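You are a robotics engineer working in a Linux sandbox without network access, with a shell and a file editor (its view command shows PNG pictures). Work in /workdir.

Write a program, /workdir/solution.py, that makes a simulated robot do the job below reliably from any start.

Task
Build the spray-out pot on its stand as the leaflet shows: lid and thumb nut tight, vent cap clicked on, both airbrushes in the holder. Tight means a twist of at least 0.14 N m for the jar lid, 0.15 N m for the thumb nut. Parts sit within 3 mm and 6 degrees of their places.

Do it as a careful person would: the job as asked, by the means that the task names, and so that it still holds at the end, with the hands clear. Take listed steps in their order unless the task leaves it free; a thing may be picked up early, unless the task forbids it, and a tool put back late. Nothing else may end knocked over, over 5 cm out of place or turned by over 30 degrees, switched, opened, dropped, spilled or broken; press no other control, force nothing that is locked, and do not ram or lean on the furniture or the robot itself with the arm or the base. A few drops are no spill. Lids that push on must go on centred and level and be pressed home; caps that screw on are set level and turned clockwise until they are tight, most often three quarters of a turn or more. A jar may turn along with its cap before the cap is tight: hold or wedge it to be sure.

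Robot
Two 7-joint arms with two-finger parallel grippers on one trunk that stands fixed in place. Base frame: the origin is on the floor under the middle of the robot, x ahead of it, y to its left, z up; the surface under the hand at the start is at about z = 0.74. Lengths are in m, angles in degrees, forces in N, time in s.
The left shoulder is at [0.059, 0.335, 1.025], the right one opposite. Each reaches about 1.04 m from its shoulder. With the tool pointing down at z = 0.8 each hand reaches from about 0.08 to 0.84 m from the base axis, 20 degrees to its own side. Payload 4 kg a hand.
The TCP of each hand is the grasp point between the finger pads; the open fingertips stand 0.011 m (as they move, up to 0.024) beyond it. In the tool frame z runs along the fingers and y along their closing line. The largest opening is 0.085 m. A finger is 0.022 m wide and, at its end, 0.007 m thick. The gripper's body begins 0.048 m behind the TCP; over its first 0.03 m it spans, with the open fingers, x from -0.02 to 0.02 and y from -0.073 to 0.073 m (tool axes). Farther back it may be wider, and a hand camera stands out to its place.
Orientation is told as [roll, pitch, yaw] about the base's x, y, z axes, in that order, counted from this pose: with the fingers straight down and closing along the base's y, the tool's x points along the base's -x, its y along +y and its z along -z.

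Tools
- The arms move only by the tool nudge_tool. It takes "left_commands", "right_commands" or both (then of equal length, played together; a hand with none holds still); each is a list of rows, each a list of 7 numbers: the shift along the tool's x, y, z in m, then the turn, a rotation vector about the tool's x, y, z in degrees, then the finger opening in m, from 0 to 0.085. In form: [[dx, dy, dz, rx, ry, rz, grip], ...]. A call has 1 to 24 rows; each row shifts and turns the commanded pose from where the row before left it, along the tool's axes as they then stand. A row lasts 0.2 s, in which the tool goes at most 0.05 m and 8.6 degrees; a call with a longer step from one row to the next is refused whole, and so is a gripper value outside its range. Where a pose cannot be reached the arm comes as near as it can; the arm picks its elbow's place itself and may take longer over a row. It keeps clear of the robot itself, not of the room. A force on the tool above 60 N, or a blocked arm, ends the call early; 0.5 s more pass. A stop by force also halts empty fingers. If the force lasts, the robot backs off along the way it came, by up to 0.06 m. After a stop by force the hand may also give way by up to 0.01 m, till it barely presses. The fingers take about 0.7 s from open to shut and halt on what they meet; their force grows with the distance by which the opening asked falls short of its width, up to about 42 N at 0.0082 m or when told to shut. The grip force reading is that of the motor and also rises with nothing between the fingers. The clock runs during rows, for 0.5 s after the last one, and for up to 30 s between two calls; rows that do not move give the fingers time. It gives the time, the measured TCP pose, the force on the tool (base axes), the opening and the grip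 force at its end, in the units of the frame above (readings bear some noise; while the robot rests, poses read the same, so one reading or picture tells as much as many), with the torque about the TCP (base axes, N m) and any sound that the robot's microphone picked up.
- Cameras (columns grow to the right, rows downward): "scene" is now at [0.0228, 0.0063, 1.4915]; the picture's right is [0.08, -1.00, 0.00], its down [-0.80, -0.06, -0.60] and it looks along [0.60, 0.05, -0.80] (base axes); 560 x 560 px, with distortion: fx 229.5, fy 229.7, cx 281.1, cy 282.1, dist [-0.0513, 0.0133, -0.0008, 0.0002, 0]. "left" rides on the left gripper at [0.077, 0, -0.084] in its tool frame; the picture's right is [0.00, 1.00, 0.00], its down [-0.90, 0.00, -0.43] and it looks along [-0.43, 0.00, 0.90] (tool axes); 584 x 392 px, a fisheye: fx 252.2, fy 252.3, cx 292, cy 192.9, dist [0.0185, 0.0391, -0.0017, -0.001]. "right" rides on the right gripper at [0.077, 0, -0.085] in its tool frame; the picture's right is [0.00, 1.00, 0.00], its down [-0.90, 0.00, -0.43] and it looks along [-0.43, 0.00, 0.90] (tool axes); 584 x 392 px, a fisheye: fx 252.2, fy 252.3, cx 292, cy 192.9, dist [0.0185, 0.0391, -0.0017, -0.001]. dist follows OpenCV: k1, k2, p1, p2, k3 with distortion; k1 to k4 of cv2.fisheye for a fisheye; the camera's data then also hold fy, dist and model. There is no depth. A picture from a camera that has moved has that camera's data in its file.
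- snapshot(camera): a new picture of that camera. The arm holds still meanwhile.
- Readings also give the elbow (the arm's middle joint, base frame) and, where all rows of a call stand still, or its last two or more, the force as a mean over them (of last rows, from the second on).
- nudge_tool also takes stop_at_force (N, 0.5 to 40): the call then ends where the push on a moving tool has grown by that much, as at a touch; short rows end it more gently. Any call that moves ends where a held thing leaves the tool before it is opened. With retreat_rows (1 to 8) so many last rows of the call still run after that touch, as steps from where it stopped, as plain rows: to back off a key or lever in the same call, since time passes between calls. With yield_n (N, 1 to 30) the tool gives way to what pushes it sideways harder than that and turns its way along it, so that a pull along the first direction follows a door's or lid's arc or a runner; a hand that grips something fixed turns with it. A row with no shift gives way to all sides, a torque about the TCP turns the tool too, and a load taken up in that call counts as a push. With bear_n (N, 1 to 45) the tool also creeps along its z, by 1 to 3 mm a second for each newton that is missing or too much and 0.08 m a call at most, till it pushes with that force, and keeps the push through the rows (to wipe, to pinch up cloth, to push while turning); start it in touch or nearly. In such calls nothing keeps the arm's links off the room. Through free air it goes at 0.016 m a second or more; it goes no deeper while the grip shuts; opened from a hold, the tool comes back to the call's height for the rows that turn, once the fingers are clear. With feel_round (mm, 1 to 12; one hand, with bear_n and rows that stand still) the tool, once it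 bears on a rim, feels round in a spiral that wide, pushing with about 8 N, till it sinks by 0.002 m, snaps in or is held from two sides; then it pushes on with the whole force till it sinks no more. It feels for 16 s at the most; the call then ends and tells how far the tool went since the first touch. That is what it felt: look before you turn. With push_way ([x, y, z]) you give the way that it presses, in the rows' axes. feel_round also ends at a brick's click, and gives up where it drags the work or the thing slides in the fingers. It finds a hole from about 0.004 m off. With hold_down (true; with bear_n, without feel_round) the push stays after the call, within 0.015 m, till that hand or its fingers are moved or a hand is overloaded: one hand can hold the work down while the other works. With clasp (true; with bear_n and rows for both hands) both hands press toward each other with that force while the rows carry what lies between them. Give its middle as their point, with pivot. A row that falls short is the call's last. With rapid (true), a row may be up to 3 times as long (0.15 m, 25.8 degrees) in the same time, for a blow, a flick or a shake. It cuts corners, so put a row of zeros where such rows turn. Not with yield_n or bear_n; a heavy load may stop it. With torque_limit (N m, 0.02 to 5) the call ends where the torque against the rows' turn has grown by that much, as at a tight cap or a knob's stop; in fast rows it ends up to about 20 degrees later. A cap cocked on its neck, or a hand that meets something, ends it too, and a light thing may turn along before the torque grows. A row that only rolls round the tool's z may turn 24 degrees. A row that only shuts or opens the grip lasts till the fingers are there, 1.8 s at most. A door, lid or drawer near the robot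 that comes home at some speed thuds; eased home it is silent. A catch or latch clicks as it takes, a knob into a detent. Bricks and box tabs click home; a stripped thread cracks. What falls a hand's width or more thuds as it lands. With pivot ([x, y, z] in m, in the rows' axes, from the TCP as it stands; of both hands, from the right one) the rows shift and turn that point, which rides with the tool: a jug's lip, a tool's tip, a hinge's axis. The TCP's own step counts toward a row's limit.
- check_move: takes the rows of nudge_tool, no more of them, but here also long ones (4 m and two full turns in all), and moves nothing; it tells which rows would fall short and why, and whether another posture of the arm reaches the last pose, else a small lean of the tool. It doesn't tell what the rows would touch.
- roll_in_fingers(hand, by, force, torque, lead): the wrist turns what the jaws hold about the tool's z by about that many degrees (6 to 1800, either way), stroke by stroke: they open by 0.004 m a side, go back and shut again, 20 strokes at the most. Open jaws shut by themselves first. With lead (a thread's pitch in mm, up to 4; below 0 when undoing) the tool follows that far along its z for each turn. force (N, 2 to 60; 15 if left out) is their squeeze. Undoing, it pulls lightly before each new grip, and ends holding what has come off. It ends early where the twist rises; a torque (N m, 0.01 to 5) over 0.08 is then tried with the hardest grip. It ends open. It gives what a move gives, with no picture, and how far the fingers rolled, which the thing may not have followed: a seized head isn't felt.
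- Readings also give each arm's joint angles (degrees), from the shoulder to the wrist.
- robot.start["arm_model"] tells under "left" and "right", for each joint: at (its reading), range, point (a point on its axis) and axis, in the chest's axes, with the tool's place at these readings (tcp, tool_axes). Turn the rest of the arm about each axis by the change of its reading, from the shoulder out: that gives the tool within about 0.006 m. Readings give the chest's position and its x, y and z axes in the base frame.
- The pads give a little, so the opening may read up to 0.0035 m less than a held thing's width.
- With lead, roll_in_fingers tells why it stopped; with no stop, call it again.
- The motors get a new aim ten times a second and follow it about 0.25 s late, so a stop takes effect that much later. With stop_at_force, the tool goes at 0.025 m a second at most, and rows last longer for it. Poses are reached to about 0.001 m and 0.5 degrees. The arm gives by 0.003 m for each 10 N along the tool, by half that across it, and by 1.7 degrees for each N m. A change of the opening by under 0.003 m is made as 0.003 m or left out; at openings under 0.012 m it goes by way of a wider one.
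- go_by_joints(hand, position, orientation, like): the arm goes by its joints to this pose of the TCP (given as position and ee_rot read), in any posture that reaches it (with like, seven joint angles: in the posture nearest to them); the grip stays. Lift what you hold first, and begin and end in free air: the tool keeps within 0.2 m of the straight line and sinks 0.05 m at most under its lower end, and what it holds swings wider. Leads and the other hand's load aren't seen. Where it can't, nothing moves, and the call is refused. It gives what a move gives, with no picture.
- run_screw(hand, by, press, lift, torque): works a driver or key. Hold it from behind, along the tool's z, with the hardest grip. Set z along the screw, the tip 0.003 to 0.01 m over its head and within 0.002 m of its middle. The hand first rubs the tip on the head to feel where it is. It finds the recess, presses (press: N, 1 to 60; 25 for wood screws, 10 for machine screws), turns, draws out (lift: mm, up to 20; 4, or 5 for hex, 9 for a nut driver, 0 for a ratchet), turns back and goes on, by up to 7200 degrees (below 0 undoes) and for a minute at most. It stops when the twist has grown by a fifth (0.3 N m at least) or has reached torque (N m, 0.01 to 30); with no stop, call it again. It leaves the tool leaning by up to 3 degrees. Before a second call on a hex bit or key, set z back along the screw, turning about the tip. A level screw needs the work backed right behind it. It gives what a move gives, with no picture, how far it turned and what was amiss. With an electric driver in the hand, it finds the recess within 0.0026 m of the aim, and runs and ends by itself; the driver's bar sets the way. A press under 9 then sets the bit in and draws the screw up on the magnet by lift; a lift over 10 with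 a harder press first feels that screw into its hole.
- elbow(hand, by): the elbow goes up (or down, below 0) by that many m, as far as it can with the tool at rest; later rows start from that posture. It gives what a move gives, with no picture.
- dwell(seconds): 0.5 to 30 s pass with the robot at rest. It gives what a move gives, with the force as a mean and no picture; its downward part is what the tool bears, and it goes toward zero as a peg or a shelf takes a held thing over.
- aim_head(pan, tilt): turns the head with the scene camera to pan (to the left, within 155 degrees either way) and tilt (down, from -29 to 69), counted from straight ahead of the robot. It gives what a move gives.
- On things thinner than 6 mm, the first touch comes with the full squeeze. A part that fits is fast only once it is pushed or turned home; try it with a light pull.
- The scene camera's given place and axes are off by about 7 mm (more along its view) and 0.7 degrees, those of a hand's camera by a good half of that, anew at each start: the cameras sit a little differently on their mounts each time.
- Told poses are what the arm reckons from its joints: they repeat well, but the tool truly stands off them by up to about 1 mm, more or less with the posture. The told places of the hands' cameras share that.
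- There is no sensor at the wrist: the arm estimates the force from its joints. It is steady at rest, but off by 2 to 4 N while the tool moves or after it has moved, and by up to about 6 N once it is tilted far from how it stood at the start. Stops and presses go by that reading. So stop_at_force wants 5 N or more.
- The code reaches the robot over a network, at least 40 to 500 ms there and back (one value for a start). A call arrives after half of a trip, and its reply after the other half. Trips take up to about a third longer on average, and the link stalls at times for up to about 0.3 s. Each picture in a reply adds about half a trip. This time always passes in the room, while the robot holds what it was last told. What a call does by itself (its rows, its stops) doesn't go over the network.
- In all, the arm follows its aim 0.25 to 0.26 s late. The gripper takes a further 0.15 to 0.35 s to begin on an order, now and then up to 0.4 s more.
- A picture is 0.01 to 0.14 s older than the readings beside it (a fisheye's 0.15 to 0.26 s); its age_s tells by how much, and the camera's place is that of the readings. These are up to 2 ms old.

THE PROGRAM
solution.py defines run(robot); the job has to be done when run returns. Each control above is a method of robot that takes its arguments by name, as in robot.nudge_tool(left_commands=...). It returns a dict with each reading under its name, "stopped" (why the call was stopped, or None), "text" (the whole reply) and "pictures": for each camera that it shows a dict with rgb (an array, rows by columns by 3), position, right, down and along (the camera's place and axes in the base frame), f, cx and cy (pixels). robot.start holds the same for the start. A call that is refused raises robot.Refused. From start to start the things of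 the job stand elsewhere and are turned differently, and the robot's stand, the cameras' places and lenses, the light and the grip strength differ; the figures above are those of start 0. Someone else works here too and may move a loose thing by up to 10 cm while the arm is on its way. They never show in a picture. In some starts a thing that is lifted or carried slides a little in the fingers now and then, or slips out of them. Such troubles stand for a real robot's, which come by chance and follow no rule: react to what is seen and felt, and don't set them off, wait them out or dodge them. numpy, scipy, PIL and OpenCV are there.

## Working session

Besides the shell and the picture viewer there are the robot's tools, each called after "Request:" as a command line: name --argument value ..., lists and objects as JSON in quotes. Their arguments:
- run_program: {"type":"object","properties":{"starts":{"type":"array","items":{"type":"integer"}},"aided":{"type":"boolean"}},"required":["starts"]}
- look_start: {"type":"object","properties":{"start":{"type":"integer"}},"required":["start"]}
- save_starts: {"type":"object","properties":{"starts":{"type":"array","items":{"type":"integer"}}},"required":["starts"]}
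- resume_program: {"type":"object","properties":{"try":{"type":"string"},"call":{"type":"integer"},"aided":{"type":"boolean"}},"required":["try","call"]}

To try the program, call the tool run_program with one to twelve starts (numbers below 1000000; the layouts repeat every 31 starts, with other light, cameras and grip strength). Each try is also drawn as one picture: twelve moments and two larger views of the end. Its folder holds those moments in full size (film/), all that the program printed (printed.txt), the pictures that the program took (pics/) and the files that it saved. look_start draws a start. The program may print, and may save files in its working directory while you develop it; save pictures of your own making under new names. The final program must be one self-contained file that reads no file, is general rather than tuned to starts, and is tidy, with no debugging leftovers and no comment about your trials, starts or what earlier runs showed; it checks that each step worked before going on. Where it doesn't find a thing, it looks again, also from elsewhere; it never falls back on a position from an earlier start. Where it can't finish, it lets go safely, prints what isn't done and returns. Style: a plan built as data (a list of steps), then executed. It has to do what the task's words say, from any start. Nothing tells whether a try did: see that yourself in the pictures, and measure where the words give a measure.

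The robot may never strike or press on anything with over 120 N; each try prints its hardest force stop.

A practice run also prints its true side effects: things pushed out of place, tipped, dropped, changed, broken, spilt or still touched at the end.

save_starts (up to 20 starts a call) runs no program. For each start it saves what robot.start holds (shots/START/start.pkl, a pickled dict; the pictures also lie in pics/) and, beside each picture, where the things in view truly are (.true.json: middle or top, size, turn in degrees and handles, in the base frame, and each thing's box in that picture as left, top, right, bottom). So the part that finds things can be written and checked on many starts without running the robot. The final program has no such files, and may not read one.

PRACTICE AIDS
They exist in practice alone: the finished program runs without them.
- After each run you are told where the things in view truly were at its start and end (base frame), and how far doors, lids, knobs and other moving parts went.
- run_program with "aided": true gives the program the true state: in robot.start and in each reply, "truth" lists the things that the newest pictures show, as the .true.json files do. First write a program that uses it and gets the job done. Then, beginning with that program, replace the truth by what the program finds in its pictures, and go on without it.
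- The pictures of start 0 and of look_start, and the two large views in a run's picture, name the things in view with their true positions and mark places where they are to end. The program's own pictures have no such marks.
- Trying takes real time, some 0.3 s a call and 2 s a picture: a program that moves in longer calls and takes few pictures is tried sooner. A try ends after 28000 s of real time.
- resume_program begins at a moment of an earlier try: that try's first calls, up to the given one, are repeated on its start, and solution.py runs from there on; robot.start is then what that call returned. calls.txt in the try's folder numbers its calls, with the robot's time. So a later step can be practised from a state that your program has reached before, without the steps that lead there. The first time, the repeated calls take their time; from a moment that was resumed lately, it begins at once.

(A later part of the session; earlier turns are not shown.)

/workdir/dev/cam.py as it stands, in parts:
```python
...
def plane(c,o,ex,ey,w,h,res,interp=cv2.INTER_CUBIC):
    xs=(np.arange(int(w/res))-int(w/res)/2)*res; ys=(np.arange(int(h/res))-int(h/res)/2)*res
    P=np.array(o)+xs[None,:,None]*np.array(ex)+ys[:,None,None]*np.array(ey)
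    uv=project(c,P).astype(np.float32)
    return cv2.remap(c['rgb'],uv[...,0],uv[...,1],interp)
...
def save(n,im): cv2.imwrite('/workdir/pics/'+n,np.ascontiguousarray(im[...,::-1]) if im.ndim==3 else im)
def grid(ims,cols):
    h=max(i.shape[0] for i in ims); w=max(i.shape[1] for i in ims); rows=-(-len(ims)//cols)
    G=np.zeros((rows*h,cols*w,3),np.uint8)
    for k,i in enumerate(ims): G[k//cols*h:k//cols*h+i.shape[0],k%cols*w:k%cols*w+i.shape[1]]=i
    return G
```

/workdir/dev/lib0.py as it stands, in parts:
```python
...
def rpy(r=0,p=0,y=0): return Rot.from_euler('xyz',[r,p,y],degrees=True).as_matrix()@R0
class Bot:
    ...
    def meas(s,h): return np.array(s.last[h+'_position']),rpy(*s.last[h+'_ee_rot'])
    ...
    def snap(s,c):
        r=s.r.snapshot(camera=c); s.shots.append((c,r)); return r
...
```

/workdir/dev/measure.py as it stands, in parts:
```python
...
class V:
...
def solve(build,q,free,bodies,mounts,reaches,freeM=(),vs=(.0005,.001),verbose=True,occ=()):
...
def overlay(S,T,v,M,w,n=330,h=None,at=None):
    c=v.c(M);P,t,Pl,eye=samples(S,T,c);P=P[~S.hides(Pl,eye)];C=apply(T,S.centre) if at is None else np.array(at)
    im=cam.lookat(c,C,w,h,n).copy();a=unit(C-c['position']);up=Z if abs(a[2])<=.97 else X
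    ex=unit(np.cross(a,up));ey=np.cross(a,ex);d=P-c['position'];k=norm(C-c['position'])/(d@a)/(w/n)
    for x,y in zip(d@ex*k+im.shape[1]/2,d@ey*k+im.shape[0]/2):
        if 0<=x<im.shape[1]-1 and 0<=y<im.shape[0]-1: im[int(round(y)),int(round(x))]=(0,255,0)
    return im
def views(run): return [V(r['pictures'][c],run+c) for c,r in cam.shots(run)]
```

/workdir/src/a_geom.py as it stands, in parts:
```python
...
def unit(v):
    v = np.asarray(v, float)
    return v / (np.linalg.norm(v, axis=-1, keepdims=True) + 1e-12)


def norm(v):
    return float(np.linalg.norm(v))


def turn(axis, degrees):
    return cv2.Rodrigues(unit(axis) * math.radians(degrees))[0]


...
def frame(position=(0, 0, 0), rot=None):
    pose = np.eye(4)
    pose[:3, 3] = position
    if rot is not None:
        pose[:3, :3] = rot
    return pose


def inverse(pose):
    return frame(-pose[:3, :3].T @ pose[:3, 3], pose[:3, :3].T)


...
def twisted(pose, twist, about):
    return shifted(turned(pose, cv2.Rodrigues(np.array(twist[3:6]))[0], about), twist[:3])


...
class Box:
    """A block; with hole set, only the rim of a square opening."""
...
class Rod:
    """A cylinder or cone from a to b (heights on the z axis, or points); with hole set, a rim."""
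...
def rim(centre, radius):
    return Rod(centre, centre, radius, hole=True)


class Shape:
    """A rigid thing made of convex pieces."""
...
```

View /workdir/pics/o.png

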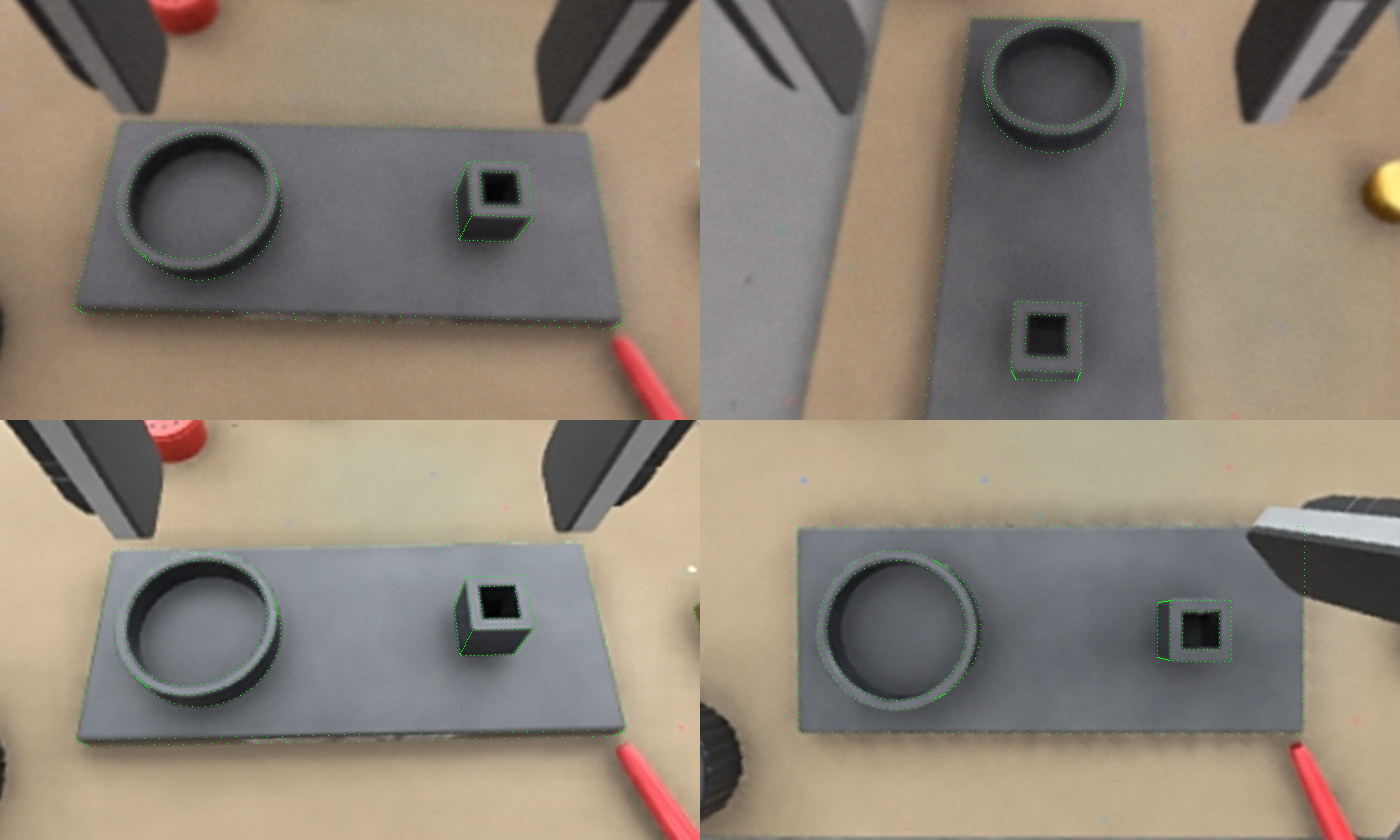

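```bash
cd /workdir/dev && cat > m2.py <<'E'
from measure import *
import pickle, m1
q,M,Ts=pickle.load(open('m1.pkl','rb'))
A,B,C=views('005_start5'),views('005_start12'),views('004_start0')
for k in M: M[k][6:]=[0,-.002,-.002,0]
sig=[.003,.003,.002,1e-3,1e-3,.01]
bs=[dict(T=Ts[0],views=A[:34],sig=sig),dict(T=Ts[1],views=B[:38],sig=sig),dict(T=Ts[2],views=C[:50],sig=sig)]
solve(m1.stand,q,list(q),bs,M,[4,3,3,2,2],range(6),vs=(.0003,.0007))
for k in M: print(k,np.round(M[k][:3]*1000,2),np.round(np.degrees(M[k][3:6]),2))
pickle.dump((M,[v.off for v in A+B+C]),open('m2.pkl','wb'))
E
python3 m2.py; cat > m3.py <<'E'
from measure import *
import pickle,m1
M,offs=pickle.load(open('m2.pkl','rb'))
A,B,C=views('005_start5'),views('005_start12'),views('004_start0')
for v,o in zip(A+B+C,offs): v.off=o
flat=[.003,.003,1e-5,1e-5,1e-5,1e-5]; ims=[]
def go(build,q,bs,w,show,pre=[6,5,4,3],fixed=()):
    print('==',build.__name__)
    solve(build,q,[],bs,M,pre,vs=(.0003,.0005),verbose=False) if False else None
    keep=[(v,v.off.copy(),v.told.copy()) for b in bs for v in b['views']]
    for v,o,t in keep: v.told=twisted(t,o,t[:3,3]); v.off=np.zeros(6)
    solve(build,q,[],bs,M,pre,vs=(1e-6,1e-6),verbose=False)
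    solve(build,q,[k for k in q if k not in fixed],bs,M,[4,3,3,3,2,2,2,2],vs=(.0001,.0001))
    for bi,i in show: v=bs[bi]['views'][i]; ims.append(overlay(build(**q),bs[bi]['T'],v,M[v.key],w,400))
    for v,o,t in keep: v.off,v.told=o,t
def jar(r,sh,nh,nr,ir,h,br,bh): return Shape(Rod(0,sh,r,rims=(0,)),Rod(sh,nh,r,nr,rims=()),Rod(nh,h,nr,rims=(1,)),rim(h,ir))
def lid(r,h,cr,ch,ci,lz,lr,px,pz,pa,pr,pi):
    d=np.array([-math.sin(math.radians(pa)),0,math.cos(math.radians(pa))]);e=np.array([px,0,pz])
    return Shape(Rod(0,h,r),Rod(h,ch,cr),rim(ch,ci),Rod(e-d*12,e,pr,rims=(1,)),rim(e,pi) if 0 else Rod(e-d,e+d*.01,pi,rims=(1,)))
def cyl(r,h): return Shape(Rod(0,h,r))
def bar(w,h,y,r,eh,hr,s): return Shape(Box((0,0,h/2),(w,2*y-14,h)),Box((0,0,h),(s,s,0),hole=True),*[p for k in(-1,1) for p in(Rod((0,k*y,0),(0,k*y,eh),r),rim((0,k*y,eh),hr))])
def post(w,h,s,sh,r,t): return Shape(Box((0,0,(h+16)/2),(w,w,h-16)),Box((0,0,(h+sh)/2),(s,s,sh-h)),Rod(sh,t,r))
def guard(tr,ti,sz,sr,fz,fr,ft,kr,ki,h): return Shape(Rod(0,sz,tr),rim(0,ti),Rod(sz,fz,sr),Rod(fz,ft,fr),Rod(ft,h,kr),rim(h,ki))
if __name__=='__main__':
    go(jar,dict(r=27.5,sh=50,nh=56,nr=24.5,ir=21.5,h=68,br=1,bh=1),[dict(T=frame([.637,.273,.746]),views=C[0:5],sig=flat)],.1,[(0,1),(0,3)])
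    go(lid,dict(r=29,h=24,cr=13.5,ch=29,ci=11,lz=1,lr=1,px=-28,pz=31,pa=40,pr=5.5,pi=3),[dict(T=frame([.596,.175,.746]),views=C[10:15],sig=flat[:5]+[.05])],.08,[(0,3),(0,4)])
    go(cyl,dict(r=10.7,h=16),[dict(T=frame([.5158,.254,.745],turn(Y,-28)),views=C[5:10],sig=[.003]*3+[.1,.1,.001])],.04,[(0,2)])
    go(cyl,dict(r=13,h=15),[dict(T=frame([.762,.187,.746]),views=C[16:20],sig=flat)],.04,[(0,2)])
    go(cyl,dict(r=18,h=19.5),[dict(T=frame([.784,-.071,.746]),views=C[40:45],sig=flat)],.055,[(0,3)])
    go(bar,dict(w=20,h=12,y=40,r=11.5,eh=16,hr=5,s=10.5),[dict(T=frame([.71,.006,.746],turn(Z,5)),views=C[20:25]+C[26:28],sig=flat[:5]+[.05])],.11,[(0,3)])
    go(post,dict(w=14,h=85,s=10,sh=96,r=3,t=107.5),[dict(T=frame([.758,-.25,.746]),views=C[35:40],sig=flat)],.11,[(0,1),(0,2)])
    go(guard,dict(tr=16,ti=13,sz=23,sr=20.5,fz=26,fr=24.5,ft=28,kr=8,ki=5,h=38),[dict(T=frame([.534,.171,.746]),views=B[7:15],sig=flat),dict(T=frame([.584,.23,.753],turn(X,-71)),views=A[7:15],sig=[.003]*3+[.1,.1,.1])],.07,[(0,0),(1,6)],pre=[8,8,6,5,4,3])
    cam.save('o.png',cam.grid(ims,4))
E
python3 m3.py
```

```text
n 63710 median px 0.284 {'ph': 11.55, 'ry': 62.02, 'ro': 32.07, 'ri': 28.19, 'rh': 26.96, 'sy': -57.97, 'so': 23.23, 'si': 14.36, 'sh': 37.6, 'bx': 44.92, 'bw': 279.2, 'bl': 619.32, 'pw': 88.81, 'pl': 218.98, 'kx': -0.02, 'ky': -210.02, 'kw': 29.9, 'kl': 99.85, 'kh': 15.64, 'kr': 5.25, 'qw': 27.25, 'qh': 15.58}
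  body [ 0.5631 -0.0997  0.7461] [0.   0.06 0.06]
  body [ 0.5624 -0.0993  0.7461] [0.04 0.12 0.03]
  body [6.134e-01 4.000e-04 7.463e-01] [ 0.16 -0.11 -0.04]
005_start5left [-2.49  3.05 -0.85] [ 0.05 -0.31  0.06]
005_start5right [2.2  2.27 3.06] [-0.14 -0.2  -0.39]
005_start12left [ 0.77 -3.62  0.43] [ 0.36  0.   -0.15]
005_start12right [3.14 0.1  0.59] [0.37 0.3  0.1 ]
004_start0left [ 2.17  2.8  -6.1 ] [ 0.01  0.44 -0.03]
004_start0right [ 1.71 -1.21 -0.95] [ 0.12 -0.02 -0.26]
== jar
n 1248 median px 0.227 {'r': 27.24, 'sh': 54.2, 'nh': 56.8, 'nr': 25.02, 'ir': 21.84, 'h': 68.94, 'br': 1.0, 'bh': 1.0}
  body [0.637  0.2733 0.746 ] [ 0. -0.  0.]
== lid
n 1442 median px 0.432 {'r': 28.56, 'h': 27.01, 'cr': 13.55, 'ch': 27.82, 'ci': 11.49, 'lz': 1.0, 'lr': 1.0, 'px': -28.44, 'pz': 31.67, 'pa': 31.83, 'pr': 6.02, 'pi': 2.57}
  body [0.5984 0.1754 0.746 ] [-0.    0.   -0.16]
== cyl
n 346 median px 0.178 {'r': 10.89, 'h': 14.59}
  body [0.5154 0.2544 0.7458] [ -0.04 -25.76   0.03]
== cyl
n 333 median px 0.235 {'r': 12.13, 'h': 14.53}
  body [0.7624 0.1875 0.746 ] [-0. -0. -0.]
== cyl
n 596 median px 0.135 {'r': 17.4, 'h': 19.64}
  body [ 0.7844 -0.0709  0.746 ] [-0.  0.  0.]
== bar
n 1833 median px 0.189 {'w': 22.07, 'h': 11.91, 'y': 40.03, 'r': 11.25, 'eh': 15.75, 'hr': 4.76, 's': 10.41}
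  body [0.7107 0.0054 0.746 ] [ 0.   -0.    4.83]
== post
n 1017 median px 0.303 {'w': 13.64, 'h': 84.81, 's': 9.69, 'sh': 96.23, 'r': 2.78, 't': 107.42}
  body [ 0.7581 -0.25    0.746 ] [-0.  0.  0.]
== guard
n 4042 median px 0.355 {'tr': 14.92, 'ti': 14.22, 'sz': 21.84, 'sr': 20.05, 'fz': 26.18, 'fr': 24.35, 'ft': 28.32, 'kr': 7.75, 'ki': 4.77, 'h': 38.18}
  body [0.5331 0.1718 0.746 ] [0. 0. 0.]
  body [0.5832 0.2296 0.7531] [-71.52   0.11  -0.11]
```

View /workdir/pics/o.png

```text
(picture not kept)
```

```bash
cd /workdir/dev && cat > m4.py <<'E'
from m3 import *
def lid2(r,h,cr,ch,ci,lz,lr,px,pz,pa,pr,pi):
    return Shape(*lid(r,h,cr,ch,ci,lz,lr,px,pz,pa,pr,pi).pieces)
go(lid2,dict(r=28.6,h=27,cr=13.5,ch=32.5,ci=11.3,lz=1,lr=1,px=-28.4,pz=31.7,pa=38,pr=6,pi=2.8),[dict(T=frame([.5984,.1754,.746]),views=C[10:15],sig=flat[:5]+[.05])],.08,[(0,3),(0,0)],pre=[3,3])
def jar2(r,sh,nh,nr,ir,h,br,bh): return Shape(Rod(0,.01,.1,rims=()),rim(h,ir),rim(h,nr),rim(bh,br),rim(0,r))
go(jar2,dict(r=27.3,sh=54,nh=57,nr=25,ir=21.8,h=68.5,br=24,bh=3),[dict(T=frame([.637,.273,.746]),views=C[0:5],sig=flat)],.1,[(0,0),(0,4)],pre=[3,3])
cam.save('o.png',cam.grid(ims,4))
# airbrush, plan views with a mm grid
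v=A[24];c=v.c(M[v.key])
im=cam.plane(c,[.448,-.238,.750],[np.cos(.47),np.sin(.47),0],[np.sin(.47),-np.cos(.47),0],.16,.09,.0001).copy()
for x in range(0,1600,100): cv2.line(im,(x,0),(x,900),(0,200,0),1)
for y in range(50,900,100): cv2.line(im,(0,y),(1600,y),(0,200,0),1)
cam.save('o.png',np.vstack([cam.grid(ims,4),im]))
E
python3 m4.py
```

```text
== lid2
n 1425 median px 0.345 {'r': 28.5, 'h': 27.07, 'cr': 13.59, 'ch': 31.83, 'ci': 12.01, 'lz': 1.0, 'lr': 1.0, 'px': -28.46, 'pz': 31.64, 'pa': 31.97, 'pr': 5.95, 'pi': 2.58}
  body [0.5984 0.1755 0.746 ] [-0.    0.    0.06]
== jar2
n 1597 median px 0.247 {'r': 26.9, 'sh': 54.0, 'nh': 57.0, 'nr': 25.07, 'ir': 21.86, 'h': 68.78, 'br': 24.47, 'bh': 5.81}
  body [0.6371 0.2733 0.746 ] [ 0. -0. -0.]
```

View /workdir/pics/o.png

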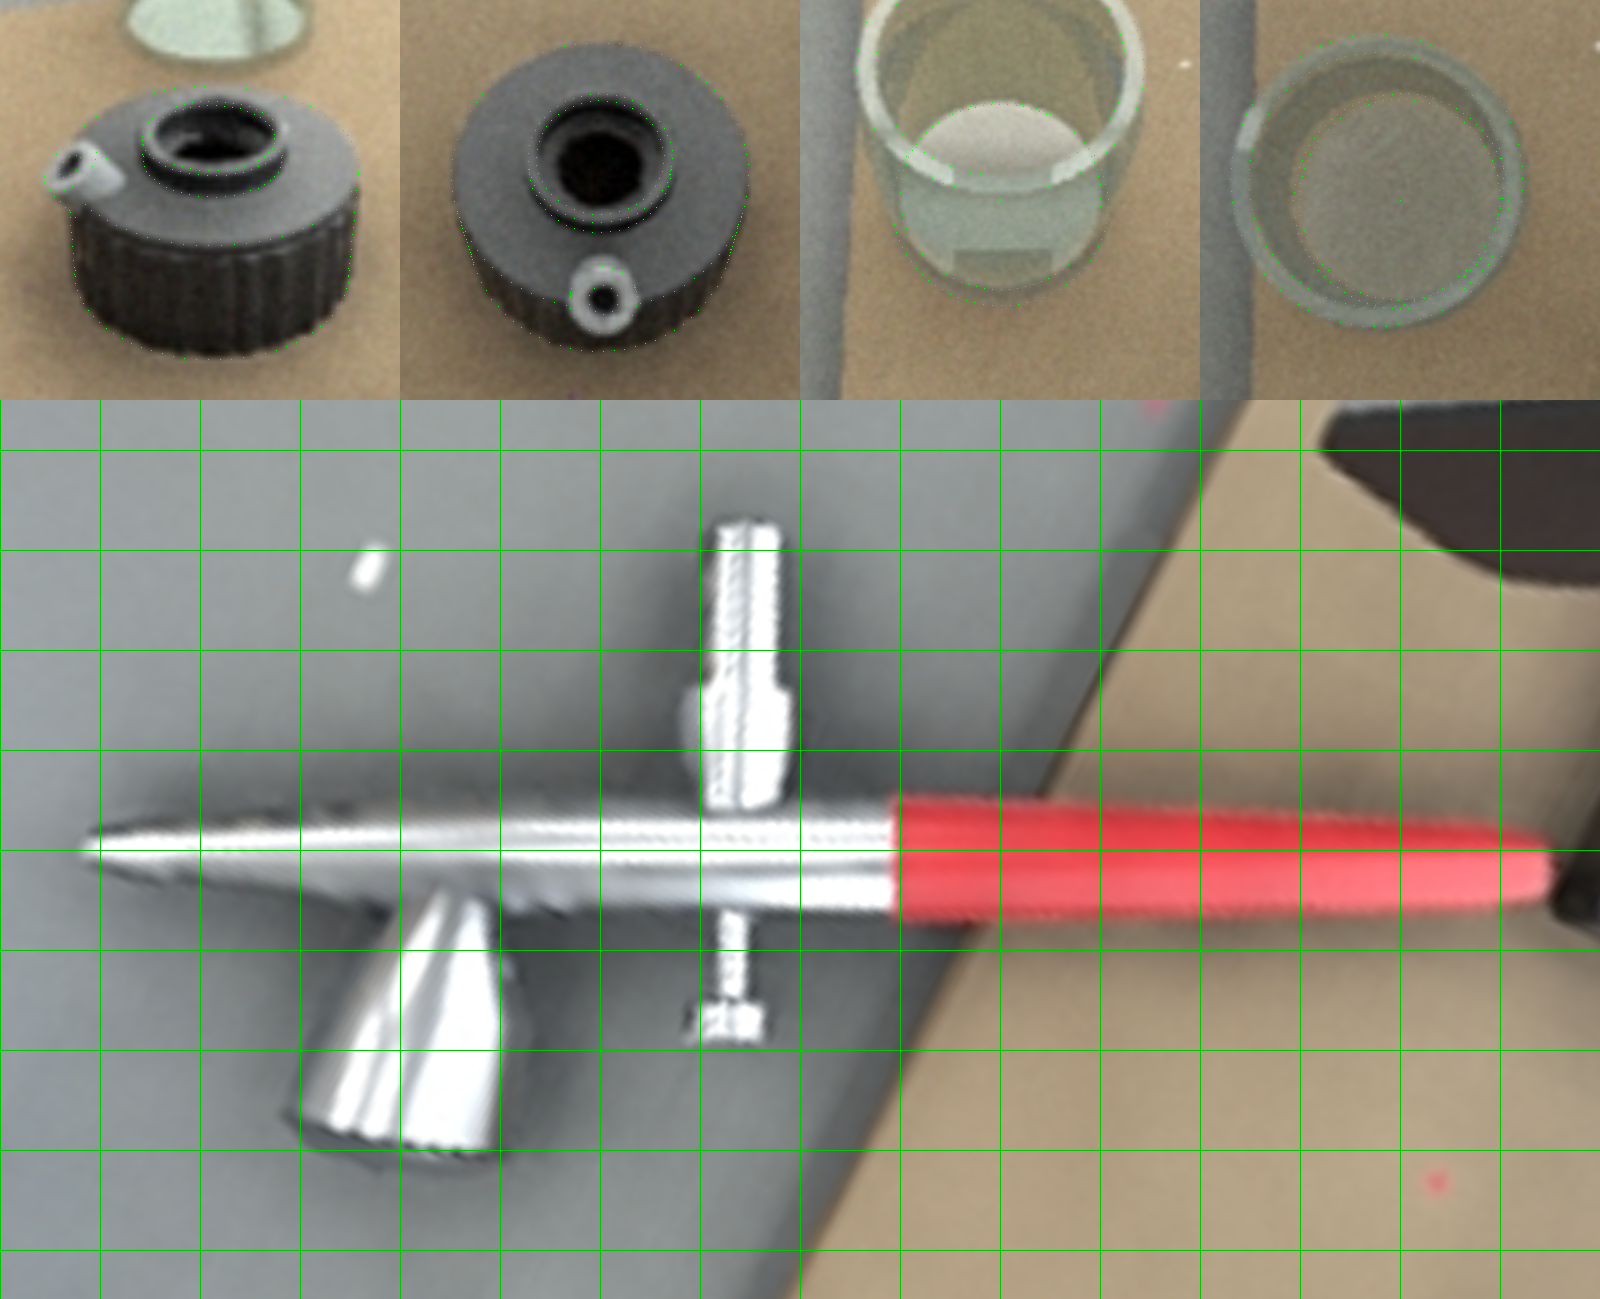

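```bash
cd /workdir/dev && cat > m5.py <<'E'
from m3 import *
import measure
def brush(n0,nr,n1,br,h0,hr,h1,h1r,h2,h2r,h3,h3r,s0,sr,s1,vr,t0,t1,tr,cx,ca,c0r,c1,c1r,c2,c2r):
    d=np.array([-math.sin(math.radians(ca)),0,math.cos(math.radians(ca))]);o=np.array([cx,0,0]);x=lambda v:(v,0,0)
    return Shape(Rod(x(n0),x(n1),nr,br,rims=(0,)),Rod(x(n1),x(h0),br,rims=()),Rod(x(h0),x(h1),hr,h1r,rims=(0,)),Rod(x(h1),x(h2),h1r,h2r,rims=()),Rod(x(h2),x(h3),h2r,h3r,rims=(1,)),
      Rod(s0,s1,sr,rims=(0,)),Rod(s1,-11,vr,rims=(0,)),Rod(-11,-4,vr,4,rims=()),Rod(4,t0,1.5,rims=()),Rod(t0,t1,tr),Rod(o+4*d,o+c1*d,c0r,c1r,rims=()),Rod(o+c1*d,o+c2*d,c1r,c2r,rims=(1,)))
q=dict(n0=-65,nr=2.2,n1=-35,br=5.8,h0=15.5,hr=6,h1=35,h1r=5.6,h2=75,h2r=3.8,h3=79,h3r=2.6,s0=-33.5,sr=4.3,s1=-17,vr=5.6,t0=14.5,t1=18.5,tr=4,cx=-27,ca=12,c0r=3.5,c1=18,c1r=10.5,c2=29,c2r=11.5)
ex=np.array([np.cos(.47),np.sin(.47),0]);ey=np.array([np.sin(.47),-np.cos(.47),0])
o=np.array([.448,-.238,.749])-.006*ex+.0007*ey; ax=unit(ex+.02*ey+.06*Z); az=unit(ey+.15*Z);az=unit(az-az@ax*ax)
go(brush,q,[dict(T=frame(o,np.stack([ax,np.cross(az,ax),az],1)),views=A[22:30],sig=[.003]*3+[.1]*3),dict(T=frame([.5605,-.344,.7795],turn(Y,-6)),views=A[30:34],sig=[.003]*3+[.1]*3,occ=[(Shape(Box((0,0,8),(30,100,16))),frame([.563,-.31,.746]))]),
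 dict(T=frame([.6105,-.174,.7795],turn(Y,-6)),views=C[45:50],sig=[.003]*3+[.1]*3,occ=[(Shape(Box((0,0,8),(30,100,16))),frame([.613,-.21,.746]))])],.15,[(0,2),(0,4),(1,1),(2,2)],fixed=('h1','h2'))
top=cam.grid(ims,4)
# pads, in the tool frame: told camera relative to the tool
import re
R0=np.diag([-1.,1.,-1.]);rel={'left':[],'right':[]}
for s in range(34):
    d=pickle.load(open(f'../shots/{s}/start.pkl','rb'))
    for h in rel:
        T=frame(d[h+'_position'],Rotation.from_euler('xyz',d[h+'_ee_rot'],degrees=True).as_matrix()@R0)
        r=inverse(T)@V(d['pictures'][h],'').told; rel[h].append(np.r_[r[:3,3]*1000,r[:3,0],r[:3,2]])
for h in rel: print(h,np.mean(rel[h],0).round(4),np.std(rel[h],0).round(4))
al=unit([-.4312,0,.9023]);CAMT=frame([.077,0,-.085],np.stack([Y,np.cross(al,Y),al],1))
out=[]
for v in (A[40],A[42],A[44],B[44]):
    v.told=CAMT;v.off=np.zeros(6);c=v.c(M[v.key])
    im=cam.plane(c,[.011,.03,-.01],[0,1,0],[0,0,-1],.08,.1,.0002).copy()
    for x in range(0,400,50): cv2.line(im,(x,0),(x,500),(0,200,0),1)
    for y in range(0,500,50): cv2.line(im,(0,y),(400,y),(0,200,0) if y!=200 else (255,0,0),1)
    out.append(im)
side=[]
for v in A[-4:]:
    c=v.c(M[v.key]);im=cam.plane(c,[.5,.15,1.1],[1,0,0],[0,0,-1],.24,.3,.0006).copy()
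    for k in range(-6,7): cv2.line(im,(int(200+k*33.33),0),(int(200+k*33.33),500),(0,200,0) if k else (255,0,0),1)
    for k in range(-2,13): y=int(416.7-k*33.33);cv2.line(im,(0,y),(400,y),(0,200,0) if k else (255,0,0),1)
    side.append(im)
cam.save('o.png',np.vstack([top,cam.grid(out,4),cam.grid(side,4)]))
E
python3 m5.py
```

```text
== brush
n 4705 median px 0.327 {'n0': -65.87, 'nr': 1.69, 'n1': -35.81, 'br': 5.63, 'h0': 15.93, 'hr': 6.08, 'h1r': 5.54, 'h2r': 4.03, 'h3': 77.98, 'h3r': 2.68, 's0': -33.01, 'sr': 3.35, 's1': -16.04, 'vr': 5.87, 't0': 15.1, 't1': 18.22, 'tr': 4.24, 'cx': -27.85, 'ca': 8.77, 'c0r': 3.1, 'c1': 14.99, 'c1r': 9.67, 'c2': 28.5, 'c2r': 11.79}
  body [ 0.4425 -0.2412  0.7504] [81.1  15.49 23.91]
  body [ 0.5605 -0.3439  0.7801] [ 0.46 -6.47 -0.33]
  body [ 0.6104 -0.1743  0.7797] [-0.85 -6.7  -0.1 ]
left [ 7.69253e+01 -4.32000e-02 -8.51541e+01 -3.00000e-04  1.00000e+00
 -1.00000e-04 -4.30600e-01 -0.00000e+00  9.02600e-01] [4.584e-01 2.700e-01 2.727e-01 1.100e-03 0.000e+00 1.200e-03 9.000e-04
 1.000e-03 4.000e-04]
right [ 7.68831e+01  1.39000e-02 -8.46338e+01 -2.00000e-04  1.00000e+00
 -2.00000e-04 -4.30600e-01  1.00000e-04  9.02600e-01] [0.2309 0.2622 0.1432 0.0012 0.     0.001  0.0009 0.001  0.0004]
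```

View /workdir/pics/o.png

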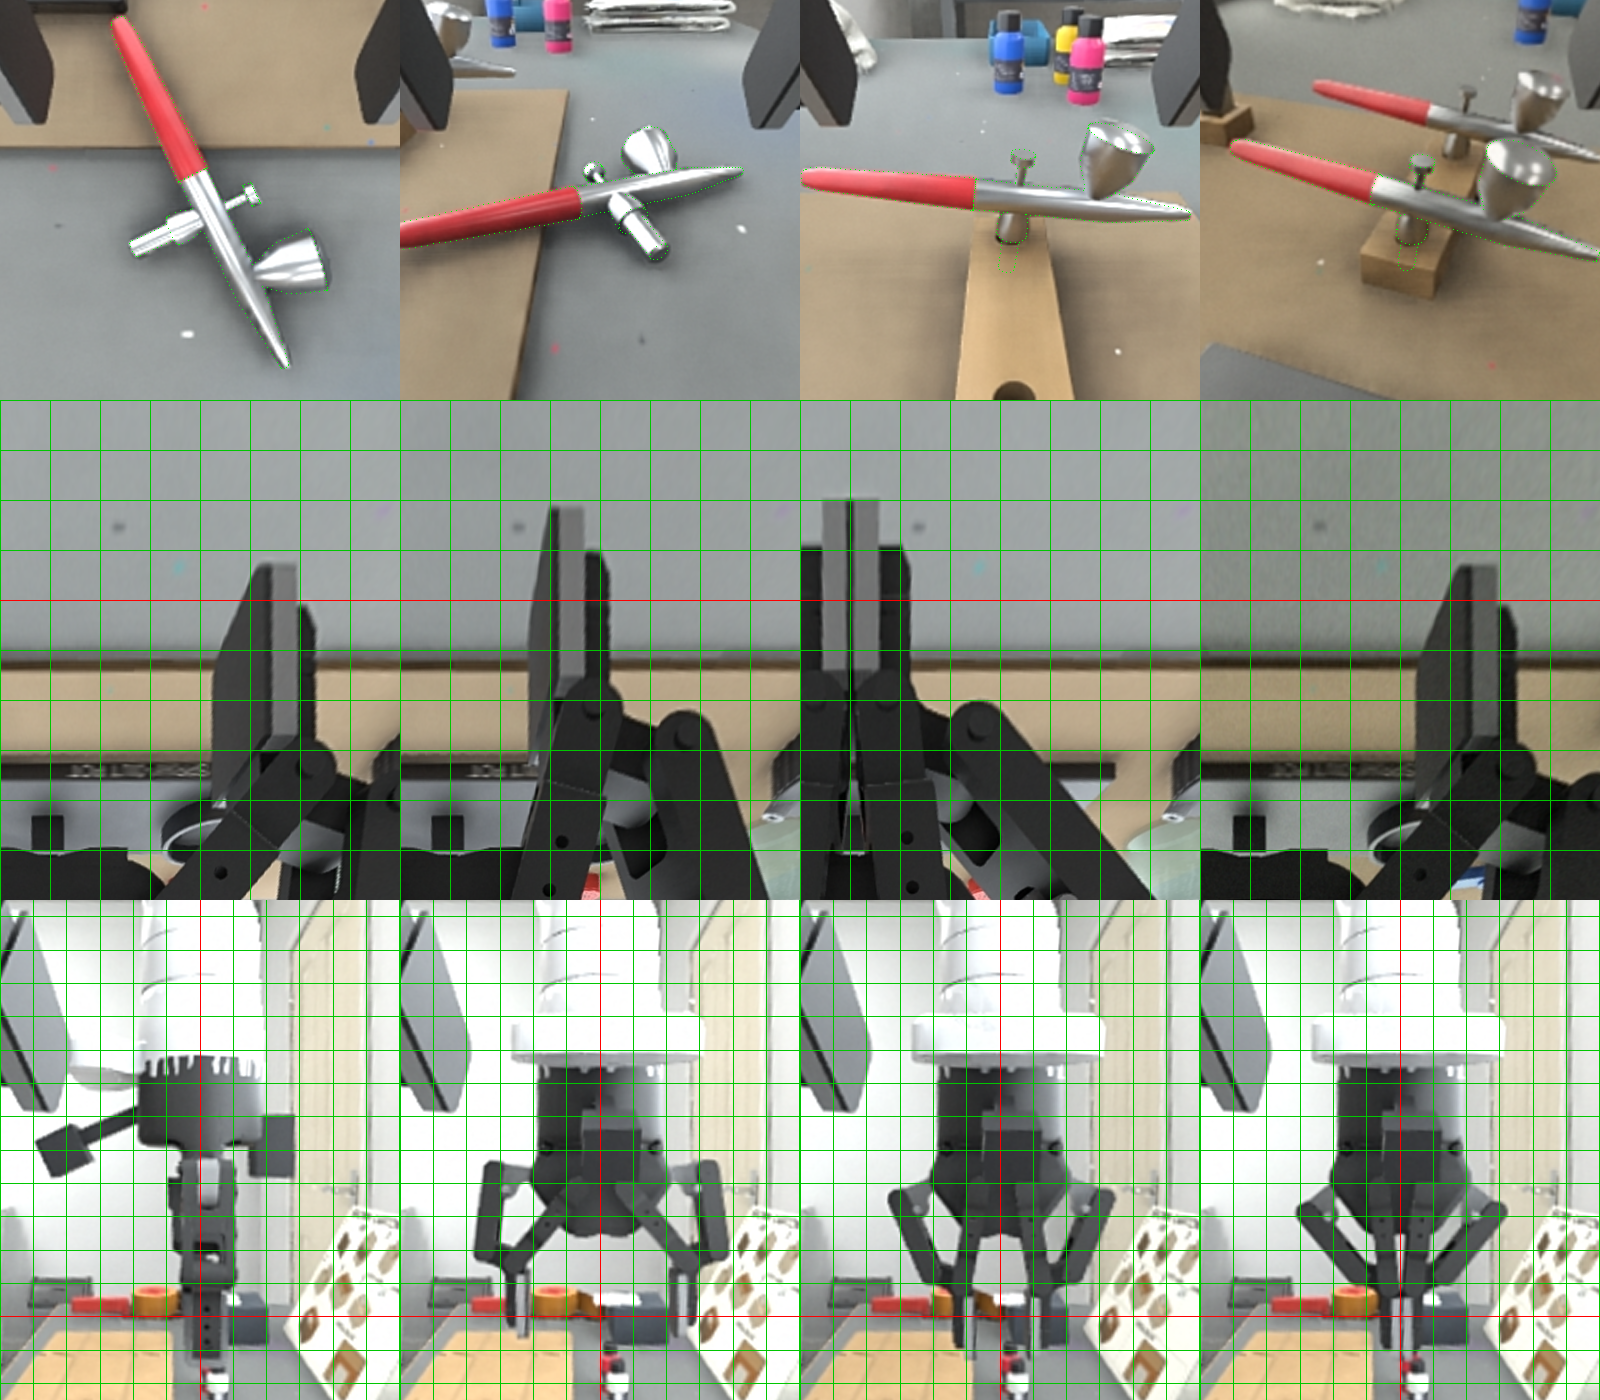

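```bash
cd /workdir/dev && cat > lib1.py <<'E'
STD=('time','left_','right_','chest','head pan')
class B2(Bot):
    def say(s,h,tag,r):
        s.last=r
        extra=' | '.join(l for l in r['text'].split('\n') if not l.startswith(STD))
        print(f"[{tag}] t{r['time']}",r[h+'_position'],r[h+'_ee_rot'],'F',r[h+'_wrist_force'],'T',r[h+'_torque'],'op',r[h+'_opening'],r[h+'_grip_force'],'J',[round(v) for v in r[h+'_joint angles']],r['stopped'],extra)
        return r
    def sync(s,h): s.p[h],s.R[h]=s.meas(h)
    def go(s,h,p=None,R=None,g=None,tag='go',step=.045,turn=8.,**kw):
        s.sync(h)
        p=s.p[h] if p is None else np.array(p,float);R=s.R[h] if R is None else R;g=s.g[h] if g is None else g
        rows=s.rows(h,p,R,g,step,turn);s.g[h]=g
        for i in range(0,len(rows),24):
            s.last=s.r.nudge_tool(**{h+'_commands':rows[i:i+24]},**kw)
            if s.last['stopped']: break
        if tag!='go' or s.last['stopped']: s.say(h,tag,s.last)
    def fine(s,h,p,R):
        es=[]
        for i in range(5):
            s.go(h,p,R);mp,mR=s.meas(h);es.append((np.round((mp-p)*1000,1).tolist(),round(np.degrees(Rot.from_matrix(mR@R.T).magnitude()),2)))
            if np.linalg.norm(mp-p)<.0003: break
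        print('fine',*es)
    def raw(s,h,rows,tag,**kw): return s.say(h,tag,s.r.nudge_tool(**{h+'_commands':[list(map(float,r))+[s.g[h]] for r in rows]},**kw))
    def grip(s,h,g): s.g[h]=g; s.raw(h,[[0]*6],'grip')
    def truth(s,h,*names):
        r=s.snap(h)
        for t in r['truth']:
            if t['name'] in names: print('   TRUE',t['name'],t['centre'],t['yaw'],t['tilt'])
def tip(w): return .011+(math.sqrt(57.15**2-(w*500-6)**2)-44)/1000
E
cat > e4.py <<'E'
def run(robot):
    b=B2(robot);T=robot.start['truth']
    def get(n): return [np.array(t['centre']) for t in T if t['name']==n][0]
    st=get('pot stand');ring=st[:2]+[0,.062];h='left';R=rpy()
    b.go('right',[.42,-.35,1.05])
    def pick(n,w,tz,R=R,sq=.01):
        c=get(n); b.go(h,[*c[:2],.92],R,min(.085,w+.02)); b.go(h,[*c[:2],.86],R)
        c=[np.array(t['centre']) for t in b.snap(h)['truth'] if t['name']==n][0]
        b.go(h,[*c[:2],.86],R)
        b.fine(h,np.array([*c[:2],.746+tz+tip(w)]),R); b.grip(h,max(0,w-sq)); b.snap(h); b.go(h,[*c[:2],.92],R,tag='lift')
    def put(n,w,tz,z,R=R,bear=10):
        b.go(h,[*ring,.92],R); b.fine(h,np.array([*ring,z+.003+tz+tip(w)]),R); b.truth(h,n)
        b.raw(h,[[0]*6]*3,'feel',bear_n=bear,feel_round=3);b.truth(h,n,'pot stand')
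    def leave(w): b.grip(h,min(.085,w+.015)); b.go(h,[*ring,.92])
    pick('jar',.055,.035); put('jar',.055,.035,.773); leave(.055)
    pick('splash guard',.016,.0298); put('splash guard',.016,.0298,.826-.022); leave(.016); b.truth(h,'jar','splash guard')
    pick('jar lid',.058,.005); 
    b.go(h,[*ring,.92],R); b.fine(h,np.array([*ring,.83+.005+tip(.058)]),R); b.truth(h,'jar lid')
    b.raw(h,[[0,0,.0015,0,0,0]]*20,'down',stop_at_force=6); b.truth(h,'jar lid','jar')
    b.grip(h,.085); b.go(h,None,rpy(0,0,140));b.go(h,[*ring,b.meas(h)[0][2]],rpy(0,0,280),tag='back'); b.grip(h,.045)
    for i in range(9):
        r=b.raw(h,[[0,0,0,0,0,6]]*5+[[0]*6]*3,'turn',bear_n=8,torque_limit=.4)
        if i%2==0: b.truth(h,'jar lid','jar')
    b.grip(h,.085); b.go(h,None,rpy(0,0,140));b.go(h,[*ring,b.meas(h)[0][2]],rpy(0,0,280),tag='back'); b.grip(h,.045)
    for i in range(9):
        r=b.raw(h,[[0,0,0,0,0,6]]*5+[[0]*6]*3,'turn',bear_n=8 if i<5 else 25,torque_limit=.4)
        if i%2==0: b.truth(h,'jar lid','jar','pot stand')
    leave(.07)
    pick('vent filter',.021,.0075,sq=.003); put('vent filter',.021,.0075,.84,bear=6); leave(.021)
    pick('vent cap',.036,.006); put('vent cap',.036,.006,.845,bear=35); leave(.036); b.truth(h,'jar','jar lid','vent cap','vent filter','splash guard')
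    b.save()
E
cat lib0.py lib1.py e4.py > ../solution.py
```

```text
(no output)
```

Request:
run_program --starts '[12]' --aided true

```text
start 12: the program ran to its end; ended at 270 s after 151 calls; force stops 0; side effects: none; picture: runs/006_start12/film.png
truly, at the start (base frame, m): jar middle [0.702, 0.162, 0.78], turned 24.0 degrees; splash guard middle [0.534, 0.171, 0.765], turned 89.0 degrees; vent filter middle [0.588, 0.082, 0.754], turned -112.0 degrees; square post middle [0.708, -0.35, 0.8], turned -90.0 degrees; holder bar middle [0.668, 0.045, 0.754], turned -70.0 degrees; red-handled airbrush middle [0.453, -0.356, 0.751], turned 12.0 degrees; red-handled airbrush middle [0.576, -0.427, 0.751], turned -46.0 degrees; jar lid middle [0.47, 0.052, 0.763], turned -97.0 degrees; vent cap middle [0.739, -0.06, 0.756], turned -160.0 degrees; thumb nut middle [0.741, -0.229, 0.753], turned -79.0 degrees; pot stand middle [0.563, -0.1, 0.765], turned -90.0 degrees; pot board middle [0.608, -0.1, 0.751], turned -90.0 degrees; pad box middle [0.523, 0.405, 0.754], turned -2.0 degrees; polish tin middle [0.513, 0.485, 0.753], turned -90.0 degrees
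truly, at the end (base frame, m): jar middle [0.564, -0.039, 0.792], turned 19.0 degrees; vent filter middle [0.565, -0.039, 0.852], turned -105.0 degrees; square post middle [0.708, -0.35, 0.8], turned -90.0 degrees; holder bar middle [0.668, 0.045, 0.754], turned -70.0 degrees; red-handled airbrush middle [0.453, -0.356, 0.751], turned 12.0 degrees; red-handled airbrush middle [0.576, -0.427, 0.751], turned -47.0 degrees; jar lid middle [0.567, -0.039, 0.834], turned 87.0 degrees; vent cap middle [0.739, -0.06, 0.756], turned -160.0 degrees; thumb nut middle [0.741, -0.229, 0.753], turned -79.0 degrees; pot stand middle [0.564, -0.101, 0.765], turned -90.0 degrees; pot board middle [0.608, -0.1, 0.751], turned -90.0 degrees; pot leaflet middle [0.878, -0.1, 0.873], turned -90.0 degrees; ink middle [0.488, -0.595, 0.777], turned -90.0 degrees; fixative middle [0.558, -0.63, 0.777], turned -90.0 degrees; thinner middle [0.493, -0.665, 0.777], turned -90.0 degrees
   TRUE vent filter [0.562, -0.039, 0.853] -106.0 41
[feel] t223.2 [0.565, -0.0383, 0.8728] [0.4, 0.6, -0.8] F [-2.9, 0.9, 7.8] T [-0.27, 0.01, 0.05] op 0.0216 17.4 J [23, 56, -34, 56, 29, 76, 129] None left joints allow a turn about the tool's z of: [50.0, -340.0] | the left tool went since the first touch: [0.0014, -0.0003, -0.001]
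   TRUE vent filter [0.565, -0.039, 0.855] -102.0 42
   TRUE pot stand [0.564, -0.101, 0.765] -90.0 0
[grip] t225.8 [0.5643, -0.0383, 0.8728] [0.6, 0.6, -0.8] F [0.0, 0.1, 1.0] T [-0.12, 0.05, 0.02] op 0.0367 0.0 J [23, 56, -34, 56, 29, 76, 129] None left joints allow a turn about the tool's z of: [50.0, -340.0]
fine ([-70.7, 11.5, 119.4], np.float64(0.74)) ([-66.3, 11.7, 110.3], np.float64(0.94)) ([-62.3, 11.0, 100.6], np.float64(1.25)) ([-59.2, 10.8, 91.6], np.float64(1.43)) ([-54.0, 11.4, 81.4], np.float64(1.8))
[grip] t239.0 [0.6848, -0.0488, 0.8562] [-1.0, -1.5, 0.0] F [-0.4, 0.5, 0.9] T [-0.15, -0.04, 0.09] op 0.0255 0.1 J [31, 78, -30, 3, 30, 98, 148] None left joints allow a turn about the tool's z of: [20.0, -320.0]
[lift] t240.5 [0.6855, -0.0489, 0.8572] [-1.0, -1.5, 0.0] F [0.1, 0.2, 0.9] T [-0.15, 0.07, 0.11] op 0.0255 0.1 J [31, 79, -30, 1, 30, 98, 148] None left hand out of reach, approached as far as the arm can: row 1 (row 1: joint 4 at its end (1 is at the shoulder); short by 0.04 m and 1.0 degrees) | left joints allow a turn about the tool's z of: [20.0, -320.0]
fine ([-0.5, -0.4, -0.4], np.float64(0.41)) ([0.5, -0.3, -0.2], np.float64(0.1)) ([-0.4, -0.4, 0.0], np.float64(0.1)) ([-0.3, 0.7, 0.1], np.float64(0.1)) ([0.5, -0.9, 0.1], np.float64(0.41))
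   TRUE vent cap [0.739, -0.06, 0.756] -160.0 0
[feel] t265.5 [0.5633, -0.0372, 0.8722] [0.1, 0.0, 1.3] F [0.7, -0.7, 9.7] T [-0.2, -0.04, 0.01] op 0.026 0.9 J [24, 54, -29, 58, 24, 73, 129] None left joints allow a turn about the tool's z of: [50.0, -340.0] | the left tool went since the first touch: [-0.0006, 0.0014, 0.0001]
   TRUE vent cap [0.739, -0.06, 0.756] -160.0 0
   TRUE pot stand [0.564, -0.101, 0.765] -90.0 0
[grip] t267.9 [0.5632, -0.0371, 0.8722] [0.2, 0.0, 1.4] F [-0.5, 0.1, 2.5] T [-0.09, 0.0, 0.1] op 0.0507 0.0 J [24, 54, -29, 58, 24, 73, 129] None left joints allow a turn about the tool's z of: [50.0, -340.0]
   TRUE jar [0.564, -0.039, 0.792] 19.0 0
   TRUE splash guard [0.565, -0.038, 0.819] 81.0 0
   TRUE vent filter [0.565, -0.039, 0.852] -105.0 34
   TRUE jar lid [0.567, -0.039, 0.834] 87.0 0
   TRUE vent cap [0.739, -0.06, 0.756] -160.0 0
```

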